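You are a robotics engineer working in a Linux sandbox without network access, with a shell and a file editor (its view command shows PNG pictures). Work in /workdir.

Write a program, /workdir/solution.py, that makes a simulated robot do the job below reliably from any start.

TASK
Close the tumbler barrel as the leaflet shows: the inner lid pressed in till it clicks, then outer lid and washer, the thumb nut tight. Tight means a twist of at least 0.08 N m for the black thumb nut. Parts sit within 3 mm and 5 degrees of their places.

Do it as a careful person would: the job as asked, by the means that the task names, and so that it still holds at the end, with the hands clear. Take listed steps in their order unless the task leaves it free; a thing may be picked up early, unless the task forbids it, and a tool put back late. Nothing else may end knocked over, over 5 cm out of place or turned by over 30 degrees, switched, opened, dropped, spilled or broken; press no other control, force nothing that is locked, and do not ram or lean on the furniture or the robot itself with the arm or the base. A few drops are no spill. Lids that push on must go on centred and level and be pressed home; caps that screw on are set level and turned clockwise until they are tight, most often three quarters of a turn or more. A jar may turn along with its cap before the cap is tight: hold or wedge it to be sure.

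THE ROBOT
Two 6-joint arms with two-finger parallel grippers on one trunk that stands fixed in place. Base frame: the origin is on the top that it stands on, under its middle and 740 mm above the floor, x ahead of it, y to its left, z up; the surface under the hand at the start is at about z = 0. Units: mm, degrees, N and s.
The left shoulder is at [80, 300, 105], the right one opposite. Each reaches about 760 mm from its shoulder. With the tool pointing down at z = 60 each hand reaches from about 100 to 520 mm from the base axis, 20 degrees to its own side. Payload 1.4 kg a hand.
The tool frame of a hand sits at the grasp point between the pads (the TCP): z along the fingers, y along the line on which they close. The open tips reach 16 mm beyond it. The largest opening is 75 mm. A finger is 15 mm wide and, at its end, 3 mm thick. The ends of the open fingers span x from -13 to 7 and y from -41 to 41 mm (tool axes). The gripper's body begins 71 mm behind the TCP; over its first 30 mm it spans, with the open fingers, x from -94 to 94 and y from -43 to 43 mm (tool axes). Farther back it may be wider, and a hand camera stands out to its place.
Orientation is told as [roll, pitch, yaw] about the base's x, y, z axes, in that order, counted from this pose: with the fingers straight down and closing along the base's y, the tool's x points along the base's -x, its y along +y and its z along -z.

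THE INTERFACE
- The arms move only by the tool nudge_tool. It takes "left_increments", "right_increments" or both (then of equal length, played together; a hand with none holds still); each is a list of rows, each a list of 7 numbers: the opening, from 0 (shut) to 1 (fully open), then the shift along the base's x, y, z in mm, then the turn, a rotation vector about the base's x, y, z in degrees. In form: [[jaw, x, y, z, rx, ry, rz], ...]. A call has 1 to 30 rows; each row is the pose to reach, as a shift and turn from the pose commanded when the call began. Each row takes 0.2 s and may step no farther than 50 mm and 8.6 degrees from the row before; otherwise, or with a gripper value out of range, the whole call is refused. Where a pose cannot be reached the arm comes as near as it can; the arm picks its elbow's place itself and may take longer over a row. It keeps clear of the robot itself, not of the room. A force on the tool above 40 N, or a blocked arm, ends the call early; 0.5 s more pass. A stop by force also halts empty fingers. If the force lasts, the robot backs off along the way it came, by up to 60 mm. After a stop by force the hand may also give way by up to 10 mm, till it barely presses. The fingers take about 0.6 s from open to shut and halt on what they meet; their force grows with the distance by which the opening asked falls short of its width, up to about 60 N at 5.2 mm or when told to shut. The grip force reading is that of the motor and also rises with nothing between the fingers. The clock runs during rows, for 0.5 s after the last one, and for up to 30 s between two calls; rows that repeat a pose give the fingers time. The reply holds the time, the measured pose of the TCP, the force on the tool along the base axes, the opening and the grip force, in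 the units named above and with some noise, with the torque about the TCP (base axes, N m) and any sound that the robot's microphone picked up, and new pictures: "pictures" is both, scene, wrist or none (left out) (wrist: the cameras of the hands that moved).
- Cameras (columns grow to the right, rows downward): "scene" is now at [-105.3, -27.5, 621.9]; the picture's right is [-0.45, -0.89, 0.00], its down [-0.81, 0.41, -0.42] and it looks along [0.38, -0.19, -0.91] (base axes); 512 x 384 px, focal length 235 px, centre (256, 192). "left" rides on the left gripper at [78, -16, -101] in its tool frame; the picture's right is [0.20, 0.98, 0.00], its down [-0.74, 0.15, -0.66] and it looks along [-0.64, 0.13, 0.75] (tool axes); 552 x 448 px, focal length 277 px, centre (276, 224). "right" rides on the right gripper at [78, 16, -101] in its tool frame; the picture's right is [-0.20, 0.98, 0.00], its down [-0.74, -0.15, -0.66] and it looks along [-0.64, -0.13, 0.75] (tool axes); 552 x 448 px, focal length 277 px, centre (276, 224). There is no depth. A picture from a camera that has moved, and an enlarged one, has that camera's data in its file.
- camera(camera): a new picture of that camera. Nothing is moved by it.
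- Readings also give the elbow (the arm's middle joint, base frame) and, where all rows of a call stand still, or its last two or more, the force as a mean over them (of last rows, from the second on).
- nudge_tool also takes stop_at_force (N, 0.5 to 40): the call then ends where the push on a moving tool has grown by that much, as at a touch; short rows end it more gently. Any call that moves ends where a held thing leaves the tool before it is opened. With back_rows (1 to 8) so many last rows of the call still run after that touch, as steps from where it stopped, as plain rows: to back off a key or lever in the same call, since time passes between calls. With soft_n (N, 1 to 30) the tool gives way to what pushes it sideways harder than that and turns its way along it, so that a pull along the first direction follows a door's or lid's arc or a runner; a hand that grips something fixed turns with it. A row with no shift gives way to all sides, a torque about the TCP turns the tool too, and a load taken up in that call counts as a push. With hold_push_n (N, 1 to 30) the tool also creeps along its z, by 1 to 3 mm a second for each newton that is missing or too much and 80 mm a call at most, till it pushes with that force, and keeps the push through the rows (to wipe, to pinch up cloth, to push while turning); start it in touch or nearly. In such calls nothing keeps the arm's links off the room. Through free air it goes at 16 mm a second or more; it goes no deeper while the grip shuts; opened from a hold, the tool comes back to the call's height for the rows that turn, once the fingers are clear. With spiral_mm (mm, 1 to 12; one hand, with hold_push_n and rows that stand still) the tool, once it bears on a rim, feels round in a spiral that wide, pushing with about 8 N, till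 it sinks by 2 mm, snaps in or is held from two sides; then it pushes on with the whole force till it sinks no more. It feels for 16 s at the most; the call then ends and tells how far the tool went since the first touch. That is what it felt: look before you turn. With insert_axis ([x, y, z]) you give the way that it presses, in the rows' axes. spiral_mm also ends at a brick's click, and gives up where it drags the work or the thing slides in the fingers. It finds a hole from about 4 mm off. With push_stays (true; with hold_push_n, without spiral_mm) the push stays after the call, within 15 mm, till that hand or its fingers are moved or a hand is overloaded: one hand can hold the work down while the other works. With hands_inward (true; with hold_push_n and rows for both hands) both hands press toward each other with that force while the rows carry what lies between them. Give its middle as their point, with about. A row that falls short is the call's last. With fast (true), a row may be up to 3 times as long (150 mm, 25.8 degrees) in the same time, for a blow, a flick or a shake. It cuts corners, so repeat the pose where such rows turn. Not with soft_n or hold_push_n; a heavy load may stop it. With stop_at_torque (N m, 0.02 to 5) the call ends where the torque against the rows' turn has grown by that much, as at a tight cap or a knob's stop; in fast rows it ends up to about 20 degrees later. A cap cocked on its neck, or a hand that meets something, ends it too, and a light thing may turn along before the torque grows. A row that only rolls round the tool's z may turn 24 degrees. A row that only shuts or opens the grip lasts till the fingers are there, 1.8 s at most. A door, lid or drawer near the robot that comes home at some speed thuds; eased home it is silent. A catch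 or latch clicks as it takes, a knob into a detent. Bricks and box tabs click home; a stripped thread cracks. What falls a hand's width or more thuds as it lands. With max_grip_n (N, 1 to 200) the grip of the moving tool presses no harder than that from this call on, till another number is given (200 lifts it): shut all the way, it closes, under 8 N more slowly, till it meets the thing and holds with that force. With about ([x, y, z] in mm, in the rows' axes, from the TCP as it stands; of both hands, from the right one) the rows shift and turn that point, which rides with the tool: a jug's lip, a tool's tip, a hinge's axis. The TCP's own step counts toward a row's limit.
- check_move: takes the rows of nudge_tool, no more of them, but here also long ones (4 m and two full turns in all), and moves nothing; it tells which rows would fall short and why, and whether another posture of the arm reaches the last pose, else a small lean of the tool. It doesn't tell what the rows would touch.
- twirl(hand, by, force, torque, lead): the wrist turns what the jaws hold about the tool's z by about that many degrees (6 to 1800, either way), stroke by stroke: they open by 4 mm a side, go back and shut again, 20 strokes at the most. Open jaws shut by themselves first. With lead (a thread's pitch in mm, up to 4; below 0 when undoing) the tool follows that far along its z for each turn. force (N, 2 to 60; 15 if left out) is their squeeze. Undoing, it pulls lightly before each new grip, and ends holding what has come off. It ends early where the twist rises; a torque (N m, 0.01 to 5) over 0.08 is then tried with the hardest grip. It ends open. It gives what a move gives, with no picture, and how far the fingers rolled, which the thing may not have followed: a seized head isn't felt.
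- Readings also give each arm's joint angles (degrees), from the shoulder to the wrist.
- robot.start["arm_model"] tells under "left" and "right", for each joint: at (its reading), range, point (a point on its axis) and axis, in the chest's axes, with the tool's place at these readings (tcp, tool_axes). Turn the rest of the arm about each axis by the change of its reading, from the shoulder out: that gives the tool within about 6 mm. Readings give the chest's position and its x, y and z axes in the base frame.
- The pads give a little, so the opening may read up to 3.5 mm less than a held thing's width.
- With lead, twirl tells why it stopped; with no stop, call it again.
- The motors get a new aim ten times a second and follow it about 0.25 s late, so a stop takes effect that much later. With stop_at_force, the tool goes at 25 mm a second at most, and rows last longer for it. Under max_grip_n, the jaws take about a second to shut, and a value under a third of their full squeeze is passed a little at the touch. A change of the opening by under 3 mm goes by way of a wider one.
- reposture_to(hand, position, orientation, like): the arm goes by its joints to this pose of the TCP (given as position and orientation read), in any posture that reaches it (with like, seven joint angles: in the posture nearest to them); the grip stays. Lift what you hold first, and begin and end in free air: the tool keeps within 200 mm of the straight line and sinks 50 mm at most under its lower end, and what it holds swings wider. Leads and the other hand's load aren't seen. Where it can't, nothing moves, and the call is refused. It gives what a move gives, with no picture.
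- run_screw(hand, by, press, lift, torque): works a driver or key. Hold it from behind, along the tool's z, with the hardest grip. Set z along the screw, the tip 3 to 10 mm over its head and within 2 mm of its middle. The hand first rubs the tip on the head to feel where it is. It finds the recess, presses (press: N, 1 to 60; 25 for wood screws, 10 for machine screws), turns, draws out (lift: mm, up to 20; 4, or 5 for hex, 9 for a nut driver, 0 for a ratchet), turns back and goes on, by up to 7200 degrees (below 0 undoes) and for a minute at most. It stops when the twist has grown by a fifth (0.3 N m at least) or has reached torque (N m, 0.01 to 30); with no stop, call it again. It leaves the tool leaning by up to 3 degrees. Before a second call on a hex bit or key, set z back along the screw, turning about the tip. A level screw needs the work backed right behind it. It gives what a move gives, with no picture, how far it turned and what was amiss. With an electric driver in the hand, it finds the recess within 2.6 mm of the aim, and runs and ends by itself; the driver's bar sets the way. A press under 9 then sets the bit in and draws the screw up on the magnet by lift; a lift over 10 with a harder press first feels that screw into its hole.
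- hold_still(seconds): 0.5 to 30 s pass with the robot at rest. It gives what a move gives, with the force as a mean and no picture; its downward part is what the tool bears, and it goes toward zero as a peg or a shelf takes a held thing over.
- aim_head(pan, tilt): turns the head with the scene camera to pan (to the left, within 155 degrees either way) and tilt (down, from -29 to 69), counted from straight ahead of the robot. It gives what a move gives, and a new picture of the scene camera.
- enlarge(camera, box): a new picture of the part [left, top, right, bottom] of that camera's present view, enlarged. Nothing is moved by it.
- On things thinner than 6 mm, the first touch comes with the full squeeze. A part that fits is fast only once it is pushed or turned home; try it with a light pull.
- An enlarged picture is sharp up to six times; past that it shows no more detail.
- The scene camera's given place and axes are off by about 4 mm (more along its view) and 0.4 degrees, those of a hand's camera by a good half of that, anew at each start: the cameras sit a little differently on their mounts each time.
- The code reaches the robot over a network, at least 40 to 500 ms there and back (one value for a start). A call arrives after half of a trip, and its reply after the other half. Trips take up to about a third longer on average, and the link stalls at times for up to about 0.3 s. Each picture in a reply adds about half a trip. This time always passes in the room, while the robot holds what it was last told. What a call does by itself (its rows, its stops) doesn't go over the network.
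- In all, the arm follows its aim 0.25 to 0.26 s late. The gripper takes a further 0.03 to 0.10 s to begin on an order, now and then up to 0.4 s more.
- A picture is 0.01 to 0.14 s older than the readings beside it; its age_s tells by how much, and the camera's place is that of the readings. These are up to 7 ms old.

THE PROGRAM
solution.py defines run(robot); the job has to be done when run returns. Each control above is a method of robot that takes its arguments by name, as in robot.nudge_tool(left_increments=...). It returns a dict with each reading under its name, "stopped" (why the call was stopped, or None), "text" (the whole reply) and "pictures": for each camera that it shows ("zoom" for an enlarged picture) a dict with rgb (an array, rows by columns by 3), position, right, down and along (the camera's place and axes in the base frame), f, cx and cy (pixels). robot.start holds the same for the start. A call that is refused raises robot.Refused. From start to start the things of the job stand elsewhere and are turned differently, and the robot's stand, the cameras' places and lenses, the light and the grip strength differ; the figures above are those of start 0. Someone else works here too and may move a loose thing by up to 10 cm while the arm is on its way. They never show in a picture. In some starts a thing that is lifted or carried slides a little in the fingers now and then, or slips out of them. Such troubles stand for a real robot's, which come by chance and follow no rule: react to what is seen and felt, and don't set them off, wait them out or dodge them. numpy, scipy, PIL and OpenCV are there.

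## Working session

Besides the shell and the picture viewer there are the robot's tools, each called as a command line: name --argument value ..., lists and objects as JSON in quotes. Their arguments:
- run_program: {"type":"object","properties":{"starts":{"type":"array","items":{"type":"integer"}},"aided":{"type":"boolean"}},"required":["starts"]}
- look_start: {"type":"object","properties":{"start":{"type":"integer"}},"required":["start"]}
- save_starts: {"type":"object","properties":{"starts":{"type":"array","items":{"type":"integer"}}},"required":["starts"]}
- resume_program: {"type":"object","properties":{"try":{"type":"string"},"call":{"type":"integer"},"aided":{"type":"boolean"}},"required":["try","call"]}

Start 0 reads:
t: 0.0
left_position: [307.4, 296.8, 112.3]
left_orientation: [-0.3, 0.3, -0.1]
left_ft_force: [-0.9, -0.6, -0.3]
left_ft_torque: [-0.03, -0.06, 0.0]
left_grip_width: 75.1
left_gripper_force: 0.0
left_joint angles: [0.5, 4.5, 0.0, 102.9, 72.9, 89.7, 0.4]
left_elbow: [100.9, 300.0, 368.0]
right_position: [398.4, -296.2, 119.3]
right_orientation: [0.4, 1.9, 0.1]
right_ft_force: [-0.2, 1.1, -0.2]
right_ft_torque: [0.01, -0.03, -0.04]
right_grip_width: 75.1
right_gripper_force: 0.1
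right_joint angles: [0.4, 26.7, 0.0, 73.2, 82.0, 89.6, 0.3]
right_elbow: [199.0, -299.1, 340.8]
chest position: [0.0, 0.1, 105.0]
chest axes: [[1.0, 0.0, 0.0], [0.0, 1.0, 0.0], [0.0, 0.0, 1.0]]
head pan, tilt: [-26.7, 64.9]
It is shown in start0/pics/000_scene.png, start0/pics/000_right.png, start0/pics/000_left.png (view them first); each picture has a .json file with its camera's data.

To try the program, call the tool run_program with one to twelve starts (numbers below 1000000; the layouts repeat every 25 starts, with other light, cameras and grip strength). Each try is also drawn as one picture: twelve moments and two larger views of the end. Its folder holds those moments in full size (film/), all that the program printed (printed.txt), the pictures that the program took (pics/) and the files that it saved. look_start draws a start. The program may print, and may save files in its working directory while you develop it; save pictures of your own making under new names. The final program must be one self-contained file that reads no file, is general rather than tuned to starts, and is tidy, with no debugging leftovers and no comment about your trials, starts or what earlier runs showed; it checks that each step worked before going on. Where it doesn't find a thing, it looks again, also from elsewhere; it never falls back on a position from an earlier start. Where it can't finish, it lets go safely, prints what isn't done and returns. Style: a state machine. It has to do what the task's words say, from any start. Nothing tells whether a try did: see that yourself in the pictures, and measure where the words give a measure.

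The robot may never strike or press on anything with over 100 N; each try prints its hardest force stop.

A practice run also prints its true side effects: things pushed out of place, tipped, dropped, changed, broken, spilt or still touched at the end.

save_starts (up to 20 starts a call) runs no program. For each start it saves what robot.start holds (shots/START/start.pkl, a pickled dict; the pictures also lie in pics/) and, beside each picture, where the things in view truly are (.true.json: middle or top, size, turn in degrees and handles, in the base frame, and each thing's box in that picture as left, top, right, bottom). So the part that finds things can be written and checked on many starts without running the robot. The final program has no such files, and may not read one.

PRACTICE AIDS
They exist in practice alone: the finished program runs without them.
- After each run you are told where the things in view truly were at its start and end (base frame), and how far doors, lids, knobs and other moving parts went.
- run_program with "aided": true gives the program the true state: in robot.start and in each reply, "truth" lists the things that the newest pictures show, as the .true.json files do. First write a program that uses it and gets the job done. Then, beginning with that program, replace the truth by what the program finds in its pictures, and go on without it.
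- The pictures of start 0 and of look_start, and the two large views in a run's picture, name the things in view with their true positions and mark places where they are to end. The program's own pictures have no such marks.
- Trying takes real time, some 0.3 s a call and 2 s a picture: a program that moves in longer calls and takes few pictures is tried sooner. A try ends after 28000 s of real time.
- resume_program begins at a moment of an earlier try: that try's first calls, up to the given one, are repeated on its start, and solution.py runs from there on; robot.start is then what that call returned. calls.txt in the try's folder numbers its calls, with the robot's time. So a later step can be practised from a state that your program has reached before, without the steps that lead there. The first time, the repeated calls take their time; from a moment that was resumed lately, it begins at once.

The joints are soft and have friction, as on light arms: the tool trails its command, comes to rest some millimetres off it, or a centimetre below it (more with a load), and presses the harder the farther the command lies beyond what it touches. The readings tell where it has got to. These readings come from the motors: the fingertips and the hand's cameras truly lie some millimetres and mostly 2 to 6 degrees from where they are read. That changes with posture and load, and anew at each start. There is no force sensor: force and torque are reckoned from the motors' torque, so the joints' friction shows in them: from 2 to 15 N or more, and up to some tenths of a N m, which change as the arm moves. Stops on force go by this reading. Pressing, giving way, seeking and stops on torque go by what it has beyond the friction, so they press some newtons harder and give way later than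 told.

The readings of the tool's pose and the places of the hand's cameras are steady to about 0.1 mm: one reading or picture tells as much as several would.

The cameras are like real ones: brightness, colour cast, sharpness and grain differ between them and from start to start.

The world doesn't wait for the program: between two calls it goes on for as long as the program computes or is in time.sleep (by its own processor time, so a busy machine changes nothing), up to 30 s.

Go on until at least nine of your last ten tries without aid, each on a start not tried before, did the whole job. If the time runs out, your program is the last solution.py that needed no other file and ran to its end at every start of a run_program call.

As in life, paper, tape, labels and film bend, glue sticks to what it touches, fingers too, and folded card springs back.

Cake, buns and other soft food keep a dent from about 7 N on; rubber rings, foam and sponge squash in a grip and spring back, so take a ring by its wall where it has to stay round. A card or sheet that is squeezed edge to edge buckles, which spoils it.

```bash
cd /workdir; ls -laR . | head -50; cat start0/pics/*.json
```

```text
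.:
total 16
drwxr-xr-x  4 agent agent 4096 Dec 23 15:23 .
drwxr-xr-x 22 root  root  4096 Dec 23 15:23 ..
drwxr-xr-x  2 agent agent 4096 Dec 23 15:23 pics
drwxr-xr-x  3 agent agent 4096 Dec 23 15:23 start0

./pics:
total 8
drwxr-xr-x 2 agent agent 4096 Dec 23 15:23 .
drwxr-xr-x 4 agent agent 4096 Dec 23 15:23 ..

./start0:
total 12
drwxr-xr-x 3 agent agent 4096 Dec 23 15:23 .
drwxr-xr-x 4 agent agent 4096 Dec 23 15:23 ..
drwxr-xr-x 2 agent agent 4096 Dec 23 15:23 pics

./start0/pics:
total 824
drwxr-xr-x 2 agent agent   4096 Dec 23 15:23 .
drwxr-xr-x 3 agent agent   4096 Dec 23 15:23 ..
-rw-r--r-- 1 agent agent    195 Jan  1  1970 000_left.json
-rw-r--r-- 1 agent agent 265872 Jan  1  1970 000_left.png
-rw-r--r-- 1 agent agent    197 Jan  1  1970 000_right.json
-rw-r--r-- 1 agent agent 282807 Jan  1  1970 000_right.png
-rw-r--r-- 1 agent agent    195 Jan  1  1970 000_scene.json
-rw-r--r-- 1 agent agent 269824 Jan  1  1970 000_scene.png
{"position": [230.0, 281.3, 213.4], "right": [-0.2017, 0.9795, -0.0032], "down": [0.7433, 0.1552, 0.6507], "along": [0.6378, 0.1289, -0.7594], "f": 276.8, "cx": 276.0, "cy": 224.0, "age_s": 0.03}{"position": [323.7, -280.9, 221.7], "right": [0.2016, 0.9795, 0.0009], "down": [0.7612, -0.1573, 0.6291], "along": [0.6164, -0.1261, -0.7773], "f": 276.8, "cx": 276.0, "cy": 224.0, "age_s": 0.034}{"position": [-105.3, -27.5, 621.9], "right": [-0.4486, -0.8937, 0.0], "down": [-0.8096, 0.4064, -0.4236], "along": [0.3786, -0.19, -0.9059], "f": 234.8, "cx": 256.0, "cy": 192.0, "age_s": 0.043}
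```

View /workdir/start0/pics/000_scene.png

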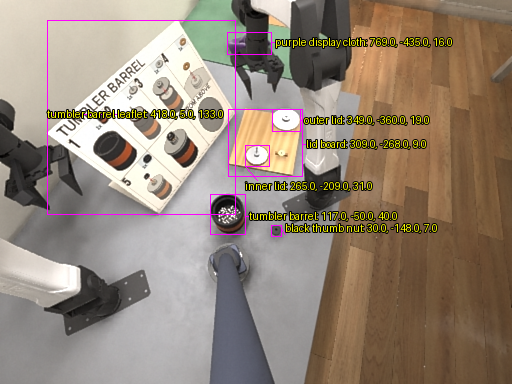

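View /workdir/start0/pics/000_right.png

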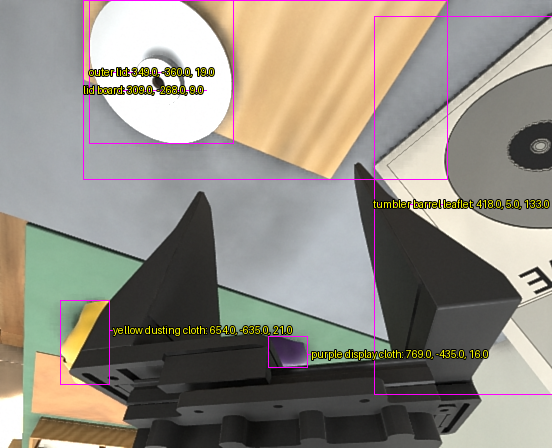

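View /workdir/start0/pics/000_left.png

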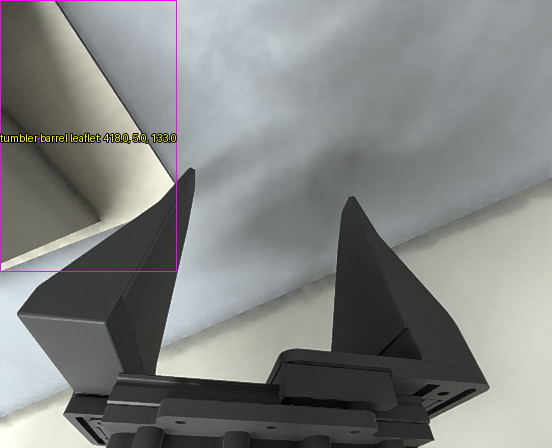

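save_starts --starts '[0,1,2,3,4,5,6,7,8,9,10,11,12,13,14,15,16,17,18,19]'

```text
shots/0: start.pkl, pics/000_scene.true.json, pics/000_right.true.json, pics/000_left.true.json
shots/1: start.pkl, pics/000_scene.true.json, pics/000_right.true.json, pics/000_left.true.json
shots/2: start.pkl, pics/000_scene.true.json, pics/000_right.true.json, pics/000_left.true.json
shots/3: start.pkl, pics/000_scene.true.json, pics/000_right.true.json, pics/000_left.true.json
shots/4: start.pkl, pics/000_scene.true.json, pics/000_right.true.json, pics/000_left.true.json
shots/5: start.pkl, pics/000_scene.true.json, pics/000_right.true.json, pics/000_left.true.json
shots/6: start.pkl, pics/000_scene.true.json, pics/000_right.true.json, pics/000_left.true.json
shots/7: start.pkl, pics/000_scene.true.json, pics/000_right.true.json, pics/000_left.true.json
shots/8: start.pkl, pics/000_scene.true.json, pics/000_right.true.json, pics/000_left.true.json
shots/9: start.pkl, pics/000_scene.true.json, pics/000_right.true.json, pics/000_left.true.json
shots/10: start.pkl, pics/000_scene.true.json, pics/000_right.true.json, pics/000_left.true.json
shots/11: start.pkl, pics/000_scene.true.json, pics/000_right.true.json, pics/000_left.true.json
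shots/12: start.pkl, pics/000_scene.true.json, pics/000_right.true.json, pics/000_left.true.json
shots/13: start.pkl, pics/000_scene.true.json, pics/000_right.true.json, pics/000_left.true.json
shots/14: start.pkl, pics/000_scene.true.json, pics/000_right.true.json, pics/000_left.true.json
shots/15: start.pkl, pics/000_scene.true.json, pics/000_right.true.json, pics/000_left.true.json
shots/16: start.pkl, pics/000_scene.true.json, pics/000_right.true.json, pics/000_left.true.json
shots/17: start.pkl, pics/000_scene.true.json, pics/000_right.true.json, pics/000_left.true.json
shots/18: start.pkl, pics/000_scene.true.json, pics/000_right.true.json, pics/000_left.true.json
shots/19: start.pkl, pics/000_scene.true.json, pics/000_right.true.json, pics/000_left.true.json
```

```bash
cd /workdir; ls -R shots | head -40; cat shots/0/pics/*.true.json; nproc; free -g; python3 -c "import cv2, scipy, numpy; print(cv2.__version__, scipy.__version__, numpy.__version__)"; python3 --version; pip list 2>/dev/null | head -60
```

```text
shots:
0
1
10
11
12
13
14
15
16
17
18
19
2
3
4
5
6
7
8
9

shots/0:
pics
start.pkl

shots/0/pics:
000_left.json
000_left.png
000_left.true.json
000_right.json
000_right.png
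000_right.true.json
000_scene.json
000_scene.png
000_scene.true.json

shots/1:
pics
start.pkl
{"time_s": 0.0, "things": [{"name": "tumbler barrel", "centre": [117.0, -50.0, 40.0], "size": [84.0, 84.0, 80.0], "yaw": -1.0, "tilt": 0, "foot_top_z": [0.0, 80.0]}, {"name": "outer lid", "centre": [349.0, -360.0, 19.0], "size": [91.0, 91.0, 19.0], "yaw": 153.0, "tilt": 0, "foot_top_z": [9.0, 28.0]}, {"name": "inner lid", "centre": [265.0, -209.0, 31.0], "size": [73.0, 73.0, 44.0], "yaw": -158.0, "tilt": 0, "foot_top_z": [9.0, 53.0]}, {"name": "black thumb nut", "centre": [30.0, -148.0, 7.0], "size": [28.0, 27.0, 14.0], "yaw": 144.0, "tilt": 0, "foot_top_z": [0.0, 14.0]}, {"name": "lid board", "centre": [309.0, -268.0, 9.0], "size": [230.0, 200.0, 17.0], "yaw": -39.0, "tilt": 0, "foot_top_z": [0.0, 17.0]}, {"name": "tumbler barrel leaflet", "centre": [418.0, 5.0, 133.0], "size": [420.0, 193.0, 265.0], "yaw": -55.0, "tilt": 0, "foot_top_z": [0.0, 265.0], "box": [0, 0, 176, 271]}, {"name": "purple display cloth", "centre": [769.0, -435.0, 16.0], "corners": [[711.0, -484.0, 1.0], [823.0, -519.0, 1.0], [832.0, -357.0, 9.0], [762.0, -341.0, 1.0]], "top_z": 53.0, "own_corners": [[742.0, -444.0, 1.0], [823.0, -519.0, 1.0], [773.0, -512.0, 3.0], [800.0, -359.0, 1.0]], "lies_open": 0.31}, {"name": "yellow dusting cloth", "centre": [654.0, -635.0, 21.0], "corners": [[571.0, -598.0, 4.0], [696.0, -710.0, 5.0], [713.0, -610.0, 22.0], [579.0, -561.0, 1.0]], "top_z": 55.0, "own_corners": [[682.0, -577.0, 1.0], [717.0, -674.0, 1.0], [644.0, -680.0, 1.0], [579.0, -561.0, 1.0]], "lies_open": 0.22}]}{"time_s": 0.0, "things": [{"name": "tumbler barrel", "centre": [117.0, -50.0, 40.0], "size": [84.0, 84.0, 80.0], "yaw": -1.0, "tilt": 0, "foot_top_z": [0.0, 80.0]}, {"name": "outer lid", "centre": [349.0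, -360.0, 19.0], "size": [91.0, 91.0, 19.0], "yaw": 153.0, "tilt": 0, "foot_top_z": [9.0, 28.0], "box": [89, 0, 233, 143]}, {"name": "inner lid", "centre": [265.0, -209.0, 31.0], "size": [73.0, 73.0, 44.0], "yaw": -158.0, "tilt": 0, "foot_top_z": [9.0, 53.0]}, {"name": "black thumb nut", "centre": [30.0, -148.0, 7.0], "size": [28.0, 27.0, 14.0], "yaw": 144.0, "tilt": 0, "foot_top_z": [0.0, 14.0]}, {"name": "lid board", "centre": [309.0, -268.0, 9.0], "size": [230.0, 200.0, 17.0], "yaw": -39.0, "tilt": 0, "foot_top_z": [0.0, 17.0], "box": [83, 0, 447, 179]}, {"name": "tumbler barrel leaflet", "centre": [418.0, 5.0, 133.0], "size": [420.0, 193.0, 265.0], "yaw": -55.0, "tilt": 0, "foot_top_z": [0.0, 265.0], "box": [374, 16, 552, 394]}, {"name": "purple display cloth", "centre": [769.0, -435.0, 16.0], "corners": [[711.0, -484.0, 1.0], [823.0, -519.0, 1.0], [832.0, -357.0, 9.0], [762.0, -341.0, 1.0]], "top_z": 53.0, "own_corners": [[742.0, -444.0, 1.0], [823.0, -519.0, 1.0], [773.0, -512.0, 3.0], [800.0, -359.0, 1.0]], "lies_open": 0.31, "box": [268, 336, 307, 367]}, {"name": "yellow dusting cloth", "centre": [654.0, -635.0, 21.0], "corners": [[571.0, -598.0, 4.0], [696.0, -710.0, 5.0], [713.0, -610.0, 22.0], [579.0, -561.0, 1.0]], "top_z": 55.0, "own_corners": [[682.0, -577.0, 1.0], [717.0, -674.0, 1.0], [644.0, -680.0, 1.0], [579.0, -561.0, 1.0]], "lies_open": 0.22, "box": [60, 300, 109, 384]}]}{"time_s": 0.0, "things": [{"name": "tumbler barrel", "centre": [117.0, -50.0, 40.0], "size": [84.0, 84.0, 80.0], "yaw": -1.0, "tilt": 0, "foot_top_z": [0.0, 80.0], "box": [210, 194, 245, 234]}, {"name": "outer lid", "centre": [349.0, -360.0, 19.0], "size": [91.0, 91.0, 19.0], "yaw": 153.0, "tilt": 0, "foot_top_z": [9.0, 28.0], "box": [272, 109, 300, 131]}, {"name": "inner lid", "centre":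 [265.0, -209.0, 31.0], "size": [73.0, 73.0, 44.0], "yaw": -158.0, "tilt": 0, "foot_top_z": [9.0, 53.0], "box": [245, 145, 269, 166]}, {"name": "black thumb nut", "centre": [30.0, -148.0, 7.0], "size": [28.0, 27.0, 14.0], "yaw": 144.0, "tilt": 0, "foot_top_z": [0.0, 14.0], "box": [271, 225, 281, 236]}, {"name": "lid board", "centre": [309.0, -268.0, 9.0], "size": [230.0, 200.0, 17.0], "yaw": -39.0, "tilt": 0, "foot_top_z": [0.0, 17.0], "box": [228, 109, 302, 176]}, {"name": "tumbler barrel leaflet", "centre": [418.0, 5.0, 133.0], "size": [420.0, 193.0, 265.0], "yaw": -55.0, "tilt": 0, "foot_top_z": [0.0, 265.0], "box": [47, 20, 235, 214]}, {"name": "purple display cloth", "centre": [769.0, -435.0, 16.0], "corners": [[711.0, -484.0, 1.0], [823.0, -519.0, 1.0], [832.0, -357.0, 9.0], [762.0, -341.0, 1.0]], "top_z": 53.0, "own_corners": [[742.0, -444.0, 1.0], [823.0, -519.0, 1.0], [773.0, -512.0, 3.0], [800.0, -359.0, 1.0]], "lies_open": 0.31, "box": [227, 32, 271, 54]}, {"name": "yellow dusting cloth", "centre": [654.0, -635.0, 21.0], "corners": [[571.0, -598.0, 4.0], [696.0, -710.0, 5.0], [713.0, -610.0, 22.0], [579.0, -561.0, 1.0]], "top_z": 55.0, "own_corners": [[682.0, -577.0, 1.0], [717.0, -674.0, 1.0], [644.0, -680.0, 1.0], [579.0, -561.0, 1.0]], "lies_open": 0.22}]}2
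               total        used        free      shared  buff/cache   available
Mem:               3           0           3           0           0           3
Swap:              0           0           0
4.12.0 1.16.1 2.3.5
Python 3.13.15
```

```bash
cd /workdir; cat > show.py <<'E'
import pickle,json,sys,numpy as np
from PIL import Image
s=pickle.load(open('shots/0/start.pkl','rb'))
for k,v in s.items():
    if k!='pictures': print(k,':',v)
print({k:{a:(b if a!='rgb' else b.shape) for a,b in v.items()} for k,v in s['pictures'].items()})
for i in range(20):
    t=json.load(open(f'shots/{i}/pics/000_scene.true.json'))['things']
    s=pickle.load(open(f'shots/{i}/start.pkl','rb'))
    print(i, s['left_position'], s['right_position'], s.get('head pan, tilt'), s['pictures']['scene']['position'])
    for o in t:
        print('   ',o['name'],o['centre'],o.get('size'),o.get('yaw'),o.get('foot_top_z'), 'box' in o)
E
python3 show.py
```

```text
stopped : None
text : t: 0.0
left_position: [307.4, 296.8, 112.3]
left_orientation: [-0.3, 0.3, -0.1]
left_ft_force: [-0.9, -0.6, -0.3]
left_ft_torque: [-0.03, -0.06, 0.0]
left_grip_width: 75.1
left_gripper_force: 0.0
left_joint angles: [0.5, 4.5, 0.0, 102.9, 72.9, 89.7, 0.4]
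left_elbow: [100.9, 300.0, 368.0]
right_position: [398.4, -296.2, 119.3]
right_orientation: [0.4, 1.9, 0.1]
right_ft_force: [-0.2, 1.1, -0.2]
right_ft_torque: [0.01, -0.03, -0.04]
right_grip_width: 75.1
right_gripper_force: 0.1
right_joint angles: [0.4, 26.7, 0.0, 73.2, 82.0, 89.6, 0.3]
right_elbow: [199.0, -299.1, 340.8]
chest position: [0.0, 0.1, 105.0]
chest axes: [[1.0, 0.0, 0.0], [0.0, 1.0, 0.0], [0.0, 0.0, 1.0]]
head pan, tilt: [-26.7, 64.9]
t : 0.0
left_position : [307.4, 296.8, 112.3]
left_orientation : [-0.3, 0.3, -0.1]
left_ft_force : [-0.9, -0.6, -0.3]
left_ft_torque : [-0.03, -0.06, 0.0]
left_grip_width : 75.1
left_gripper_force : 0.0
left_joint angles : [0.5, 4.5, 0.0, 102.9, 72.9, 89.7, 0.4]
left_elbow : [100.9, 300.0, 368.0]
right_position : [398.4, -296.2, 119.3]
right_orientation : [0.4, 1.9, 0.1]
right_ft_force : [-0.2, 1.1, -0.2]
right_ft_torque : [0.01, -0.03, -0.04]
right_grip_width : 75.1
right_gripper_force : 0.1
right_joint angles : [0.4, 26.7, 0.0, 73.2, 82.0, 89.6, 0.3]
right_elbow : [199.0, -299.1, 340.8]
chest position : [0.0, 0.1, 105.0]
chest axes : [[1.0, 0.0, 0.0], [0.0, 1.0, 0.0], [0.0, 0.0, 1.0]]
head pan, tilt : [-26.7, 64.9]
arm_model : {'left': {'at': [0.45, 4.47, 0.0, 102.91, 72.88, 89.69, 0.4], 'range': [[-148.0, 173.0], [-88.0, 118.0], [0.0, 0.0], [2.0, 175.0], [-88.0, 88.0], [2.0, 178.0], [-118.0, 118.0]], 'point': [[60.0, 300.0, -40.9], [80.0, 299.8, 0.0], [80.0, 299.8, 0.0], [100.6, 299.7, 263.2], [352.3, 297.7, 247.3], [391.4, 297.4, 173.1], [351.8, 297.5, 138.0]], 'axis': [[0.0, 0.0, -1.0], [0.0079, 1.0, 0.0], [0.0, 0.0, 0.0], [0.0079, 1.0, 0.0], [0.0079, 1.0, 0.0], [1.0, -0.0079, -0.0046], [0.0046, 0.0054, 1.0]], 'slides': [False, False, False, False, False, False, False], 'tcp': [307.2, 296.8, 7.2], 'tool_axes': [[-1.0, 0.001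, 0.0046], [0.0009, 1.0, -0.0054], [-0.0046, -0.0054, -1.0]]}, 'right': {'at': [0.39, 26.69, 0.0, 73.23, 81.95, 89.56, 0.3], 'range': [[-148.0, 173.0], [-88.0, 118.0], [0.0, 0.0], [2.0, 175.0], [-88.0, 88.0], [2.0, 178.0], [-118.0, 118.0]], 'point': [[60.0, -300.0, -40.9], [80.0, -299.8, 0.0], [80.0, -299.8, 0.0], [198.6, -299.0, 235.9], [450.3, -297.3, 252.8], [487.3, -297.1, 177.5], [446.7, -297.1, 143.5]], 'axis': [[0.0, 0.0, 1.0], [-0.0068, 1.0, 0.0], [0.0, 0.0, 0.0], [-0.0068, 1.0, 0.0], [-0.0068, 1.0, 0.0], [-0.9994, -0.0068, 0.0327], [-0.0328, 0.0074, -0.9994]], 'slides': [False, False, False, False, False, False, False], 'tcp': [398.4, -296.2, 14.1], 'tool_axes': [[-0.9995, -0.0016, 0.0328], [-0.0014, 1.0, 0.0074], [-0.0328, 0.0074, -0.9994]]}}
{'scene': {'position': array([-105.3,  -27.5,  621.9]), 'right': array([-0.4486, -0.8937,  0.    ]), 'down': array([-0.8096,  0.4064, -0.4236]), 'along': array([ 0.3786, -0.19  , -0.9059]), 'f': 234.8, 'cx': 256.0, 'cy': 192.0, 'age_s': 0.043, 'rgb': (384, 512, 3)}, 'right': {'position': array([ 323.7, -280.9,  221.7]), 'right': array([2.016e-01, 9.795e-01, 9.000e-04]), 'down': array([ 0.7612, -0.1573,  0.6291]), 'along': array([ 0.6164, -0.1261, -0.7773]), 'f': 276.8, 'cx': 276.0, 'cy': 224.0, 'age_s': 0.034, 'rgb': (448, 552, 3)}, 'left': {'position': array([230. , 281.3, 213.4]), 'right': array([-0.2017,  0.9795, -0.0032]), 'down': array([0.7433, 0.1552, 0.6507]), 'along': array([ 0.6378,  0.1289, -0.7594]), 'f': 276.8, 'cx': 276.0, 'cy': 224.0, 'age_s': 0.03, 'rgb': (448, 552, 3)}}
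0 [307.4, 296.8, 112.3] [398.4, -296.2, 119.3] [-26.7, 64.9] [-105.3  -27.5  621.9]
    tumbler barrel [117.0, -50.0, 40.0] [84.0, 84.0, 80.0] -1.0 [0.0, 80.0] True
    outer lid [349.0, -360.0, 19.0] [91.0, 91.0, 19.0] 153.0 [9.0, 28.0] True
    inner lid [265.0, -209.0, 31.0] [73.0, 73.0, 44.0] -158.0 [9.0, 53.0] True
    black thumb nut [30.0, -148.0, 7.0] [28.0, 27.0, 14.0] 144.0 [0.0, 14.0] True
    lid board [309.0, -268.0, 9.0] [230.0, 200.0, 17.0] -39.0 [0.0, 17.0] True
    tumbler barrel leaflet [418.0, 5.0, 133.0] [420.0, 193.0, 265.0] -55.0 [0.0, 265.0] True
    purple display cloth [769.0, -435.0, 16.0] None None None True
    yellow dusting cloth [654.0, -635.0, 21.0] None None None False
1 [306.4, 296.5, 125.5] [397.2, -296.4, 120.3] [-6.4, 56.2] [-88.9  -8.  632. ]
    tumbler barrel [220.0, 138.0, 40.0] [84.0, 84.0, 80.0] -124.0 [0.0, 80.0] True
    outer lid [232.0, -212.0, 17.0] [91.0, 91.0, 19.0] -116.0 [-3.0, 37.0] True
    brass washer [114.0, -48.0, 18.0] [20.0, 19.0, 2.0] 95.0 [17.0, 19.0] True
    inner lid [205.0, 1.0, 31.0] [73.0, 73.0, 44.0] 79.0 [9.0, 53.0] True
    black thumb nut [63.0, 130.0, 7.0] [28.0, 27.0, 14.0] -62.0 [0.0, 14.0] True
    purple display cloth [386.0, -551.0, 16.0] None None None True
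    tumbler barrel leaflet [440.0, 52.0, 133.0] [420.0, 193.0, 265.0] -95.0 [0.0, 265.0] True
    lid board [173.0, -93.0, 9.0] [230.0, 200.0, 17.0] -85.0 [0.0, 17.0] True
    yellow dusting cloth [163.0, -612.0, 21.0] None None None True
2 [306.3, 296.9, 126.8] [398.4, -296.8, 119.0] [-32.9, 54.7] [-98.6 -39.8 634. ]
    tumbler barrel [117.0, -57.0, 40.0] [84.0, 84.0, 80.0] 60.0 [0.0, 80.0] True
    outer lid [406.0, -384.0, 16.0] [91.0, 91.0, 19.0] 84.0 [-3.0, 34.0] True
    inner lid [306.0, -167.0, 31.0] [73.0, 73.0, 44.0] -117.0 [9.0, 53.0] True
    black thumb nut [288.0, -466.0, 7.0] [28.0, 27.0, 14.0] 141.0 [0.0, 14.0] False
    lid board [321.0, -279.0, 9.0] [230.0, 200.0, 17.0] -43.0 [0.0, 17.0] True
    tumbler barrel leaflet [372.0, 7.0, 133.0] [420.0, 193.0, 265.0] -43.0 [0.0, 265.0] True
    purple display cloth [769.0, -435.0, 16.0] None None None True
    yellow dusting cloth [654.0, -635.0, 21.0] None None None True
3 [309.2, 296.1, 113.1] [398.7, -296.8, 121.3] [-24.1, 55.4] [-93.8 -29.6 633.1]
    tumbler barrel [126.0, -47.0, 40.0] [84.0, 84.0, 80.0] -113.0 [0.0, 80.0] True
    outer lid [297.0, -297.0, 19.0] [91.0, 91.0, 19.0] -64.0 [9.0, 28.0] True
    brass washer [227.0, -254.0, 18.0] [20.0, 19.0, 2.0] 123.0 [17.0, 19.0] True
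    inner lid [284.0, -166.0, 31.0] [73.0, 73.0, 44.0] 135.0 [9.0, 53.0] True
    black thumb nut [432.0, -414.0, 7.0] [28.0, 27.0, 14.0] -79.0 [0.0, 14.0] True
    lid board [300.0, -266.0, 9.0] [230.0, 200.0, 17.0] -57.0 [0.0, 17.0] True
    tumbler barrel leaflet [386.0, 11.0, 133.0] [420.0, 193.0, 265.0] -51.0 [0.0, 265.0] True
    purple display cloth [769.0, -435.0, 16.0] None None None True
    yellow dusting cloth [654.0, -635.0, 21.0] None None None True
4 [306.2, 296.8, 127.3] [398.9, -296.5, 119.2] [2.4, 60.4] [-93.3   2.7 627. ]
    tumbler barrel [175.0, 212.0, 40.0] [84.0, 84.0, 80.0] 153.0 [0.0, 80.0] True
    outer lid [234.0, -195.0, 19.0] [91.0, 91.0, 19.0] -74.0 [9.0, 28.0] True
    brass washer [117.0, -52.0, 18.0] [20.0, 19.0, 2.0] 99.0 [17.0, 19.0] True
    inner lid [242.0, -51.0, 31.0] [73.0, 73.0, 44.0] -43.0 [9.0, 53.0] True
    black thumb nut [281.0, 93.0, 7.0] [28.0, 27.0, 14.0] -145.0 [0.0, 14.0] True
    purple display cloth [386.0, -501.0, 16.0] None None None True
    tumbler barrel leaflet [436.0, 63.0, 133.0] [420.0, 193.0, 265.0] -89.0 [0.0, 265.0] True
    lid board [179.0, -93.0, 9.0] [230.0, 200.0, 17.0] -81.0 [0.0, 17.0] True
    yellow dusting cloth [163.0, -562.0, 21.0] None None None True
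5 [307.7, 296.6, 117.7] [397.7, -296.2, 119.0] [-11.3, 58.4] [-92.3 -13.6 629.4]
    tumbler barrel [111.0, -68.0, 40.0] [84.0, 84.0, 80.0] 107.0 [0.0, 80.0] True
    outer lid [411.0, -350.0, 16.0] [91.0, 91.0, 19.0] -63.0 [-2.0, 33.0] True
    inner lid [224.0, -148.0, 28.0] [73.0, 73.0, 44.0] 53.0 [0.0, 56.0] True
    black thumb nut [335.0, -160.0, 7.0] [28.0, 27.0, 14.0] -123.0 [0.0, 14.0] True
    lid board [286.0, -289.0, 9.0] [230.0, 200.0, 17.0] -37.0 [0.0, 17.0] True
    tumbler barrel leaflet [394.0, 9.0, 133.0] [420.0, 193.0, 265.0] -47.0 [0.0, 265.0] True
    purple display cloth [769.0, -435.0, 16.0] None None None True
    yellow dusting cloth [654.0, -635.0, 21.0] None None None False
6 [306.8, 296.0, 127.1] [399.5, -296.7, 119.0] [-27.4, 61.1] [-101.4  -30.4  626.2]
    tumbler barrel [132.0, -68.0, 40.0] [84.0, 84.0, 80.0] -169.0 [0.0, 80.0] True
    outer lid [358.0, -413.0, 18.0] [91.0, 91.0, 19.0] -137.0 [-1.0, 37.0] True
    brass washer [235.0, -296.0, 18.0] [20.0, 19.0, 2.0] 127.0 [17.0, 19.0] True
    inner lid [320.0, -273.0, 31.0] [73.0, 73.0, 44.0] 64.0 [9.0, 53.0] True
    black thumb nut [434.0, -340.0, 16.0] [28.0, 27.0, 14.0] -113.0 [9.0, 23.0] True
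    lid board [309.0, -303.0, 9.0] [230.0, 200.0, 17.0] -53.0 [0.0, 17.0] True
    tumbler barrel leaflet [395.0, 17.0, 133.0] [420.0, 193.0, 265.0] -41.0 [0.0, 265.0] True
    purple display cloth [769.0, -435.0, 16.0] None None None True
    yellow dusting cloth [654.0, -635.0, 21.0] None None None True
7 [301.3, 296.7, 145.8] [398.7, -296.2, 116.4] [-16.3, 58.3] [-93.7 -19.3 629.4]
    tumbler barrel [94.0, -95.0, 40.0] [84.0, 84.0, 80.0] 123.0 [0.0, 80.0] True
    outer lid [403.0, -283.0, 19.0] [91.0, 91.0, 19.0] 126.0 [9.0, 28.0] True
    brass washer [238.0, -314.0, 18.0] [20.0, 19.0, 2.0] 140.0 [17.0, 19.0] True
    inner lid [318.0, -208.0, 31.0] [73.0, 73.0, 44.0] 134.0 [9.0, 53.0] True
    black thumb nut [232.0, -163.0, 7.0] [28.0, 27.0, 14.0] 27.0 [0.0, 14.0] True
    lid board [311.0, -304.0, 9.0] [230.0, 200.0, 17.0] -40.0 [0.0, 17.0] True
    tumbler barrel leaflet [368.0, 21.0, 133.0] [420.0, 193.0, 265.0] -45.0 [0.0, 265.0] True
    purple display cloth [769.0, -435.0, 16.0] None None None True
    yellow dusting cloth [654.0, -635.0, 21.0] None None None False
8 [305.6, 297.0, 133.4] [397.6, -296.5, 122.2] [-4.4, 65.4] [-99.6  -4.6 621.5]
    tumbler barrel [82.0, -66.0, 40.0] [84.0, 84.0, 80.0] -133.0 [0.0, 80.0] True
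    outer lid [413.0, -309.0, 19.0] [91.0, 91.0, 19.0] -37.0 [9.0, 28.0] True
    inner lid [298.0, -161.0, 31.0] [73.0, 73.0, 44.0] 144.0 [9.0, 53.0] True
    black thumb nut [368.0, -385.0, 16.0] [28.0, 27.0, 14.0] 152.0 [9.0, 23.0] True
    lid board [329.0, -296.0, 9.0] [230.0, 200.0, 17.0] -38.0 [0.0, 17.0] True
    tumbler barrel leaflet [403.0, 14.0, 133.0] [420.0, 193.0, 265.0] -38.0 [0.0, 265.0] True
    purple display cloth [769.0, -435.0, 16.0] None None None True
    yellow dusting cloth [654.0, -635.0, 21.0] None None None True
9 [306.2, 297.3, 128.0] [399.1, -296.5, 119.1] [-9.9, 62.1] [-96.2 -11.1 625.1]
    tumbler barrel [183.0, -90.0, 40.0] [84.0, 84.0, 80.0] 154.0 [0.0, 80.0] True
    outer lid [326.0, -329.0, 19.0] [91.0, 91.0, 19.0] -129.0 [9.0, 28.0] True
    inner lid [320.0, -169.0, 31.0] [73.0, 73.0, 44.0] 133.0 [9.0, 53.0] True
    black thumb nut [304.0, -431.0, 16.0] [28.0, 27.0, 14.0] -79.0 [9.0, 23.0] False
    lid board [306.0, -295.0, 9.0] [230.0, 200.0, 17.0] -46.0 [0.0, 17.0] True
    tumbler barrel leaflet [370.0, 7.0, 133.0] [420.0, 193.0, 265.0] -48.0 [0.0, 265.0] True
    purple display cloth [769.0, -435.0, 16.0] None None None True
    yellow dusting cloth [654.0, -635.0, 21.0] None None None False
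10 [386.8, 216.9, 130.5] [400.6, -296.3, 116.6] [-25.3, 64.4] [-104.   -26.5  622.5]
    tumbler barrel [107.0, -76.0, 40.0] [84.0, 84.0, 80.0] -89.0 [0.0, 80.0] True
    outer lid [463.0, -418.0, 15.0] [91.0, 91.0, 19.0] -129.0 [-1.0, 30.0] True
    inner lid [308.0, -236.0, 31.0] [73.0, 73.0, 44.0] -67.0 [9.0, 53.0] True
    lid board [309.0, -369.0, 9.0] [230.0, 200.0, 17.0] -49.0 [0.0, 17.0] True
    tumbler barrel leaflet [368.0, -50.0, 133.0] [420.0, 193.0, 265.0] -42.0 [0.0, 265.0] True
    purple display cloth [769.0, -505.0, 16.0] None None None True
11 [306.2, 296.6, 127.0] [398.5, -296.1, 118.8] [-17.5, 53.5] [-89.  -22.4 635.6]
    tumbler barrel [124.0, -107.0, 40.0] [84.0, 84.0, 80.0] -42.0 [0.0, 80.0] True
    outer lid [405.0, -278.0, 19.0] [91.0, 91.0, 19.0] -41.0 [9.0, 28.0] True
    inner lid [257.0, -188.0, 31.0] [73.0, 73.0, 44.0] 141.0 [9.0, 53.0] True
    black thumb nut [335.0, -387.0, 16.0] [28.0, 27.0, 14.0] 20.0 [9.0, 23.0] True
    lid board [311.0, -310.0, 9.0] [230.0, 200.0, 17.0] -30.0 [0.0, 17.0] True
    tumbler barrel leaflet [400.0, 14.0, 133.0] [420.0, 193.0, 265.0] -42.0 [0.0, 265.0] True
    purple display cloth [769.0, -435.0, 16.0] None None None True
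    yellow dusting cloth [654.0, -635.0, 21.0] None None None False
12 [307.4, 296.5, 122.0] [398.2, -296.6, 119.0] [-35.7, 53.3] [-99.5 -43.6 635.8]
    tumbler barrel [184.0, -131.0, 40.0] [84.0, 84.0, 80.0] -53.0 [0.0, 80.0] True
    outer lid [403.0, -383.0, 17.0] [91.0, 91.0, 19.0] -87.0 [-3.0, 37.0] True
    brass washer [220.0, -322.0, 18.0] [20.0, 19.0, 2.0] 138.0 [17.0, 19.0] True
    inner lid [276.0, -242.0, 31.0] [73.0, 73.0, 44.0] 138.0 [9.0, 53.0] True
    black thumb nut [319.0, -134.0, 7.0] [28.0, 27.0, 14.0] -4.0 [0.0, 14.0] True
    lid board [294.0, -315.0, 9.0] [230.0, 200.0, 17.0] -42.0 [0.0, 17.0] True
    tumbler barrel leaflet [374.0, 8.0, 133.0] [420.0, 193.0, 265.0] -47.0 [0.0, 265.0] True
    purple display cloth [769.0, -435.0, 16.0] None None None True
    yellow dusting cloth [654.0, -635.0, 21.0] None None None True
13 [305.4, 298.5, 130.0] [398.3, -295.9, 124.1] [-33.6, 61.6] [-105.5  -36.1  625.7]
    tumbler barrel [9.0, -151.0, 40.0] [84.0, 84.0, 80.0] 121.0 [0.0, 80.0] True
    outer lid [337.0, -244.0, 19.0] [91.0, 91.0, 19.0] -123.0 [9.0, 28.0] True
    inner lid [231.0, -132.0, 31.0] [73.0, 73.0, 44.0] 94.0 [9.0, 53.0] True
    black thumb nut [63.0, 54.0, 7.0] [28.0, 27.0, 14.0] 65.0 [0.0, 14.0] True
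    lid board [264.0, -224.0, 9.0] [230.0, 200.0, 17.0] -33.0 [0.0, 17.0] True
    tumbler barrel leaflet [338.0, 63.0, 133.0] [420.0, 193.0, 265.0] -50.0 [0.0, 265.0] True
    purple display cloth [698.0, -364.0, 16.0] None None None True
    yellow dusting cloth [584.0, -564.0, 21.0] None None None False
14 [387.8, 220.2, 131.7] [397.8, -296.3, 126.1] [-23.0, 61.2] [-99.4 -25.8 626.1]
    tumbler barrel [89.0, -88.0, 40.0] [84.0, 84.0, 80.0] -73.0 [0.0, 80.0] True
    outer lid [404.0, -337.0, 19.0] [91.0, 91.0, 19.0] -27.0 [9.0, 28.0] True
    brass washer [226.0, -313.0, 18.0] [20.0, 19.0, 2.0] 139.0 [17.0, 19.0] True
    inner lid [304.0, -214.0, 31.0] [73.0, 73.0, 44.0] -75.0 [9.0, 53.0] True
    black thumb nut [321.0, -400.0, 16.0] [28.0, 27.0, 14.0] 101.0 [9.0, 23.0] True
    lid board [300.0, -305.0, 9.0] [230.0, 200.0, 17.0] -41.0 [0.0, 17.0] True
    tumbler barrel leaflet [379.0, -25.0, 133.0] [420.0, 193.0, 265.0] -46.0 [0.0, 265.0] True
    purple display cloth [769.0, -435.0, 16.0] None None None True
    yellow dusting cloth [654.0, -635.0, 21.0] None None None False
15 [307.5, 296.5, 119.1] [398.1, -296.1, 119.6] [-18.2, 64.1] [-100.8  -19.4  622.8]
    tumbler barrel [90.0, -127.0, 40.0] [84.0, 84.0, 80.0] 68.0 [0.0, 80.0] True
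    outer lid [346.0, -302.0, 19.0] [91.0, 91.0, 19.0] 73.0 [9.0, 28.0] True
    inner lid [253.0, -178.0, 31.0] [73.0, 73.0, 44.0] 24.0 [9.0, 53.0] True
    black thumb nut [389.0, -455.0, 7.0] [28.0, 27.0, 14.0] -126.0 [0.0, 14.0] True
    lid board [303.0, -270.0, 9.0] [230.0, 200.0, 17.0] -53.0 [0.0, 17.0] True
    tumbler barrel leaflet [372.0, -14.0, 133.0] [420.0, 193.0, 265.0] -46.0 [0.0, 265.0] True
    purple display cloth [769.0, -435.0, 16.0] None None None True
    yellow dusting cloth [654.0, -635.0, 21.0] None None None False
16 [305.9, 297.0, 134.9] [399.8, -296.9, 116.9] [1.4, 61.6] [-94.6   1.6 625.6]
    tumbler barrel [214.0, 184.0, 40.0] [84.0, 84.0, 80.0] 67.0 [0.0, 80.0] True
    outer lid [209.0, -234.0, 15.0] [91.0, 91.0, 19.0] 97.0 [-1.0, 32.0] True
    brass washer [132.0, -49.0, 18.0] [20.0, 19.0, 2.0] 92.0 [17.0, 19.0] True
    inner lid [71.0, 116.0, 22.0] [73.0, 73.0, 44.0] 41.0 [0.0, 44.0] True
    black thumb nut [278.0, 59.0, 7.0] [28.0, 27.0, 14.0] 1.0 [0.0, 14.0] True
    purple display cloth [386.0, -501.0, 16.0] None None None True
    tumbler barrel leaflet [419.0, 59.0, 133.0] [420.0, 193.0, 265.0] -87.0 [0.0, 265.0] True
    lid board [188.0, -97.0, 9.0] [230.0, 200.0, 17.0] -88.0 [0.0, 17.0] True
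    yellow dusting cloth [163.0, -562.0, 21.0] None None None True
17 [306.3, 296.7, 151.2] [398.7, -296.3, 120.1] [9.6, 64.6] [-99.1  10.3 622.2]
    tumbler barrel [179.0, 223.0, 40.0] [84.0, 84.0, 80.0] -180.0 [0.0, 80.0] True
    outer lid [153.0, -125.0, 19.0] [91.0, 91.0, 19.0] -134.0 [9.0, 28.0] True
    brass washer [109.0, -20.0, 18.0] [20.0, 19.0, 2.0] 90.0 [17.0, 19.0] True
    inner lid [271.0, 17.0, 30.0] [73.0, 73.0, 44.0] 178.0 [-1.0, 61.0] True
    black thumb nut [289.0, -56.0, 7.0] [28.0, 27.0, 14.0] -152.0 [0.0, 14.0] True
    purple display cloth [386.0, -501.0, 16.0] None None None True
    tumbler barrel leaflet [443.0, 93.0, 133.0] [420.0, 193.0, 265.0] -83.0 [0.0, 265.0] True
    lid board [164.0, -70.0, 9.0] [230.0, 200.0, 17.0] -90.0 [0.0, 17.0] True
    yellow dusting cloth [163.0, -562.0, 21.0] None None None True
18 [307.5, 296.9, 120.8] [398.6, -296.4, 119.1] [-39.4, 54.0] [-103.   -46.8  634.8]
    tumbler barrel [196.0, -90.0, 40.0] [84.0, 84.0, 80.0] -173.0 [0.0, 80.0] True
    outer lid [436.0, -370.0, 15.0] [91.0, 91.0, 19.0] 178.0 [-2.0, 33.0] True
    inner lid [265.0, -232.0, 31.0] [73.0, 73.0, 44.0] 93.0 [9.0, 53.0] True
    black thumb nut [24.0, -127.0, 7.0] [28.0, 27.0, 14.0] 163.0 [0.0, 14.0] True
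    lid board [299.0, -311.0, 9.0] [230.0, 200.0, 17.0] -52.0 [0.0, 17.0] True
    tumbler barrel leaflet [382.0, 19.0, 133.0] [420.0, 193.0, 265.0] -47.0 [0.0, 265.0] True
    purple display cloth [769.0, -435.0, 16.0] None None None True
    yellow dusting cloth [654.0, -635.0, 21.0] None None None False
19 [399.1, 296.4, 115.0] [396.2, -296.2, 121.3] [-28.5, 60.1] [-101.   -32.1  627.4]
    tumbler barrel [280.0, -95.0, 40.0] [84.0, 84.0, 80.0] -170.0 [0.0, 80.0] True
    outer lid [599.0, -127.0, 19.0] [91.0, 91.0, 19.0] 94.0 [9.0, 28.0] True
    brass washer [448.0, -210.0, 18.0] [20.0, 19.0, 2.0] -172.0 [17.0, 19.0] False
    inner lid [487.0, -119.0, 31.0] [73.0, 73.0, 44.0] 22.0 [9.0, 53.0] True
    black thumb nut [217.0, -192.0, 7.0] [28.0, 27.0, 14.0] -110.0 [0.0, 14.0] True
    tumbler barrel leaflet [339.0, 135.0, 133.0] [420.0, 193.0, 265.0] 12.0 [0.0, 265.0] True
    lid board [490.0, -149.0, 9.0] [230.0, 200.0, 17.0] 8.0 [0.0, 17.0] True
```

save_starts --starts '[20,21,22,23,24,25,26,27,28,29,30,31,32,33,34,35,36,37,38,39]'

```text
shots/20: start.pkl, pics/000_scene.true.json, pics/000_right.true.json, pics/000_left.true.json
shots/21: start.pkl, pics/000_scene.true.json, pics/000_right.true.json, pics/000_left.true.json
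shots/22: start.pkl, pics/000_scene.true.json, pics/000_right.true.json, pics/000_left.true.json
shots/23: start.pkl, pics/000_scene.true.json, pics/000_right.true.json, pics/000_left.true.json
shots/24: start.pkl, pics/000_scene.true.json, pics/000_right.true.json, pics/000_left.true.json
shots/25: start.pkl, pics/000_scene.true.json, pics/000_right.true.json, pics/000_left.true.json
shots/26: start.pkl, pics/000_scene.true.json, pics/000_right.true.json, pics/000_left.true.json
shots/27: start.pkl, pics/000_scene.true.json, pics/000_right.true.json, pics/000_left.true.json
shots/28: start.pkl, pics/000_scene.true.json, pics/000_right.true.json, pics/000_left.true.json
shots/29: start.pkl, pics/000_scene.true.json, pics/000_right.true.json, pics/000_left.true.json
shots/30: start.pkl, pics/000_scene.true.json, pics/000_right.true.json, pics/000_left.true.json
shots/31: start.pkl, pics/000_scene.true.json, pics/000_right.true.json, pics/000_left.true.json
shots/32: start.pkl, pics/000_scene.true.json, pics/000_right.true.json, pics/000_left.true.json
shots/33: start.pkl, pics/000_scene.true.json, pics/000_right.true.json, pics/000_left.true.json
shots/34: start.pkl, pics/000_scene.true.json, pics/000_right.true.json, pics/000_left.true.json
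shots/35: start.pkl, pics/000_scene.true.json, pics/000_right.true.json, pics/000_left.true.json
shots/36: start.pkl, pics/000_scene.true.json, pics/000_right.true.json, pics/000_left.true.json
shots/37: start.pkl, pics/000_scene.true.json, pics/000_right.true.json, pics/000_left.true.json
shots/38: start.pkl, pics/000_scene.true.json, pics/000_right.true.json, pics/000_left.true.json
shots/39: start.pkl, pics/000_scene.true.json, pics/000_right.true.json, pics/000_left.true.json
```

```bash
cd /workdir; cat > mont.py <<'E'
import sys,numpy as np
from PIL import Image, ImageDraw
def mont(files,out,cols=3,scale=1.0,labels=None):
    ims=[Image.open(f).convert('RGB') if isinstance(f,str) else Image.fromarray(f) for f in files]
    w=max(i.width for i in ims);h=max(i.height for i in ims)
    w=int(w*scale);h=int(h*scale)
    rows=(len(ims)+cols-1)//cols
    M=Image.new('RGB',(cols*w,rows*h))
    for k,i in enumerate(ims):
        i=i.resize((int(i.width*scale),int(i.height*scale)),Image.LANCZOS)
        d=ImageDraw.Draw(i); d.text((3,3),str(labels[k] if labels else (files[k][-30:] if isinstance(files[k],str) else k)),fill=(255,0,0))
        M.paste(i,((k%cols)*w,(k//cols)*h))
    M.save(out)
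if __name__=='__main__':
    mont(sys.argv[4:],sys.argv[1],int(sys.argv[2]),float(sys.argv[3]))
E
mkdir -p v; python3 mont.py v/a.png 3 1 shots/{1,2,3,4,5,6,7,8,9}/pics/000_scene.png;python3 mont.py v/b.png 3 1 shots/{10,11,12,13,14,16,17,18,19}/pics/000_scene.png
```

```text
(no output)
```

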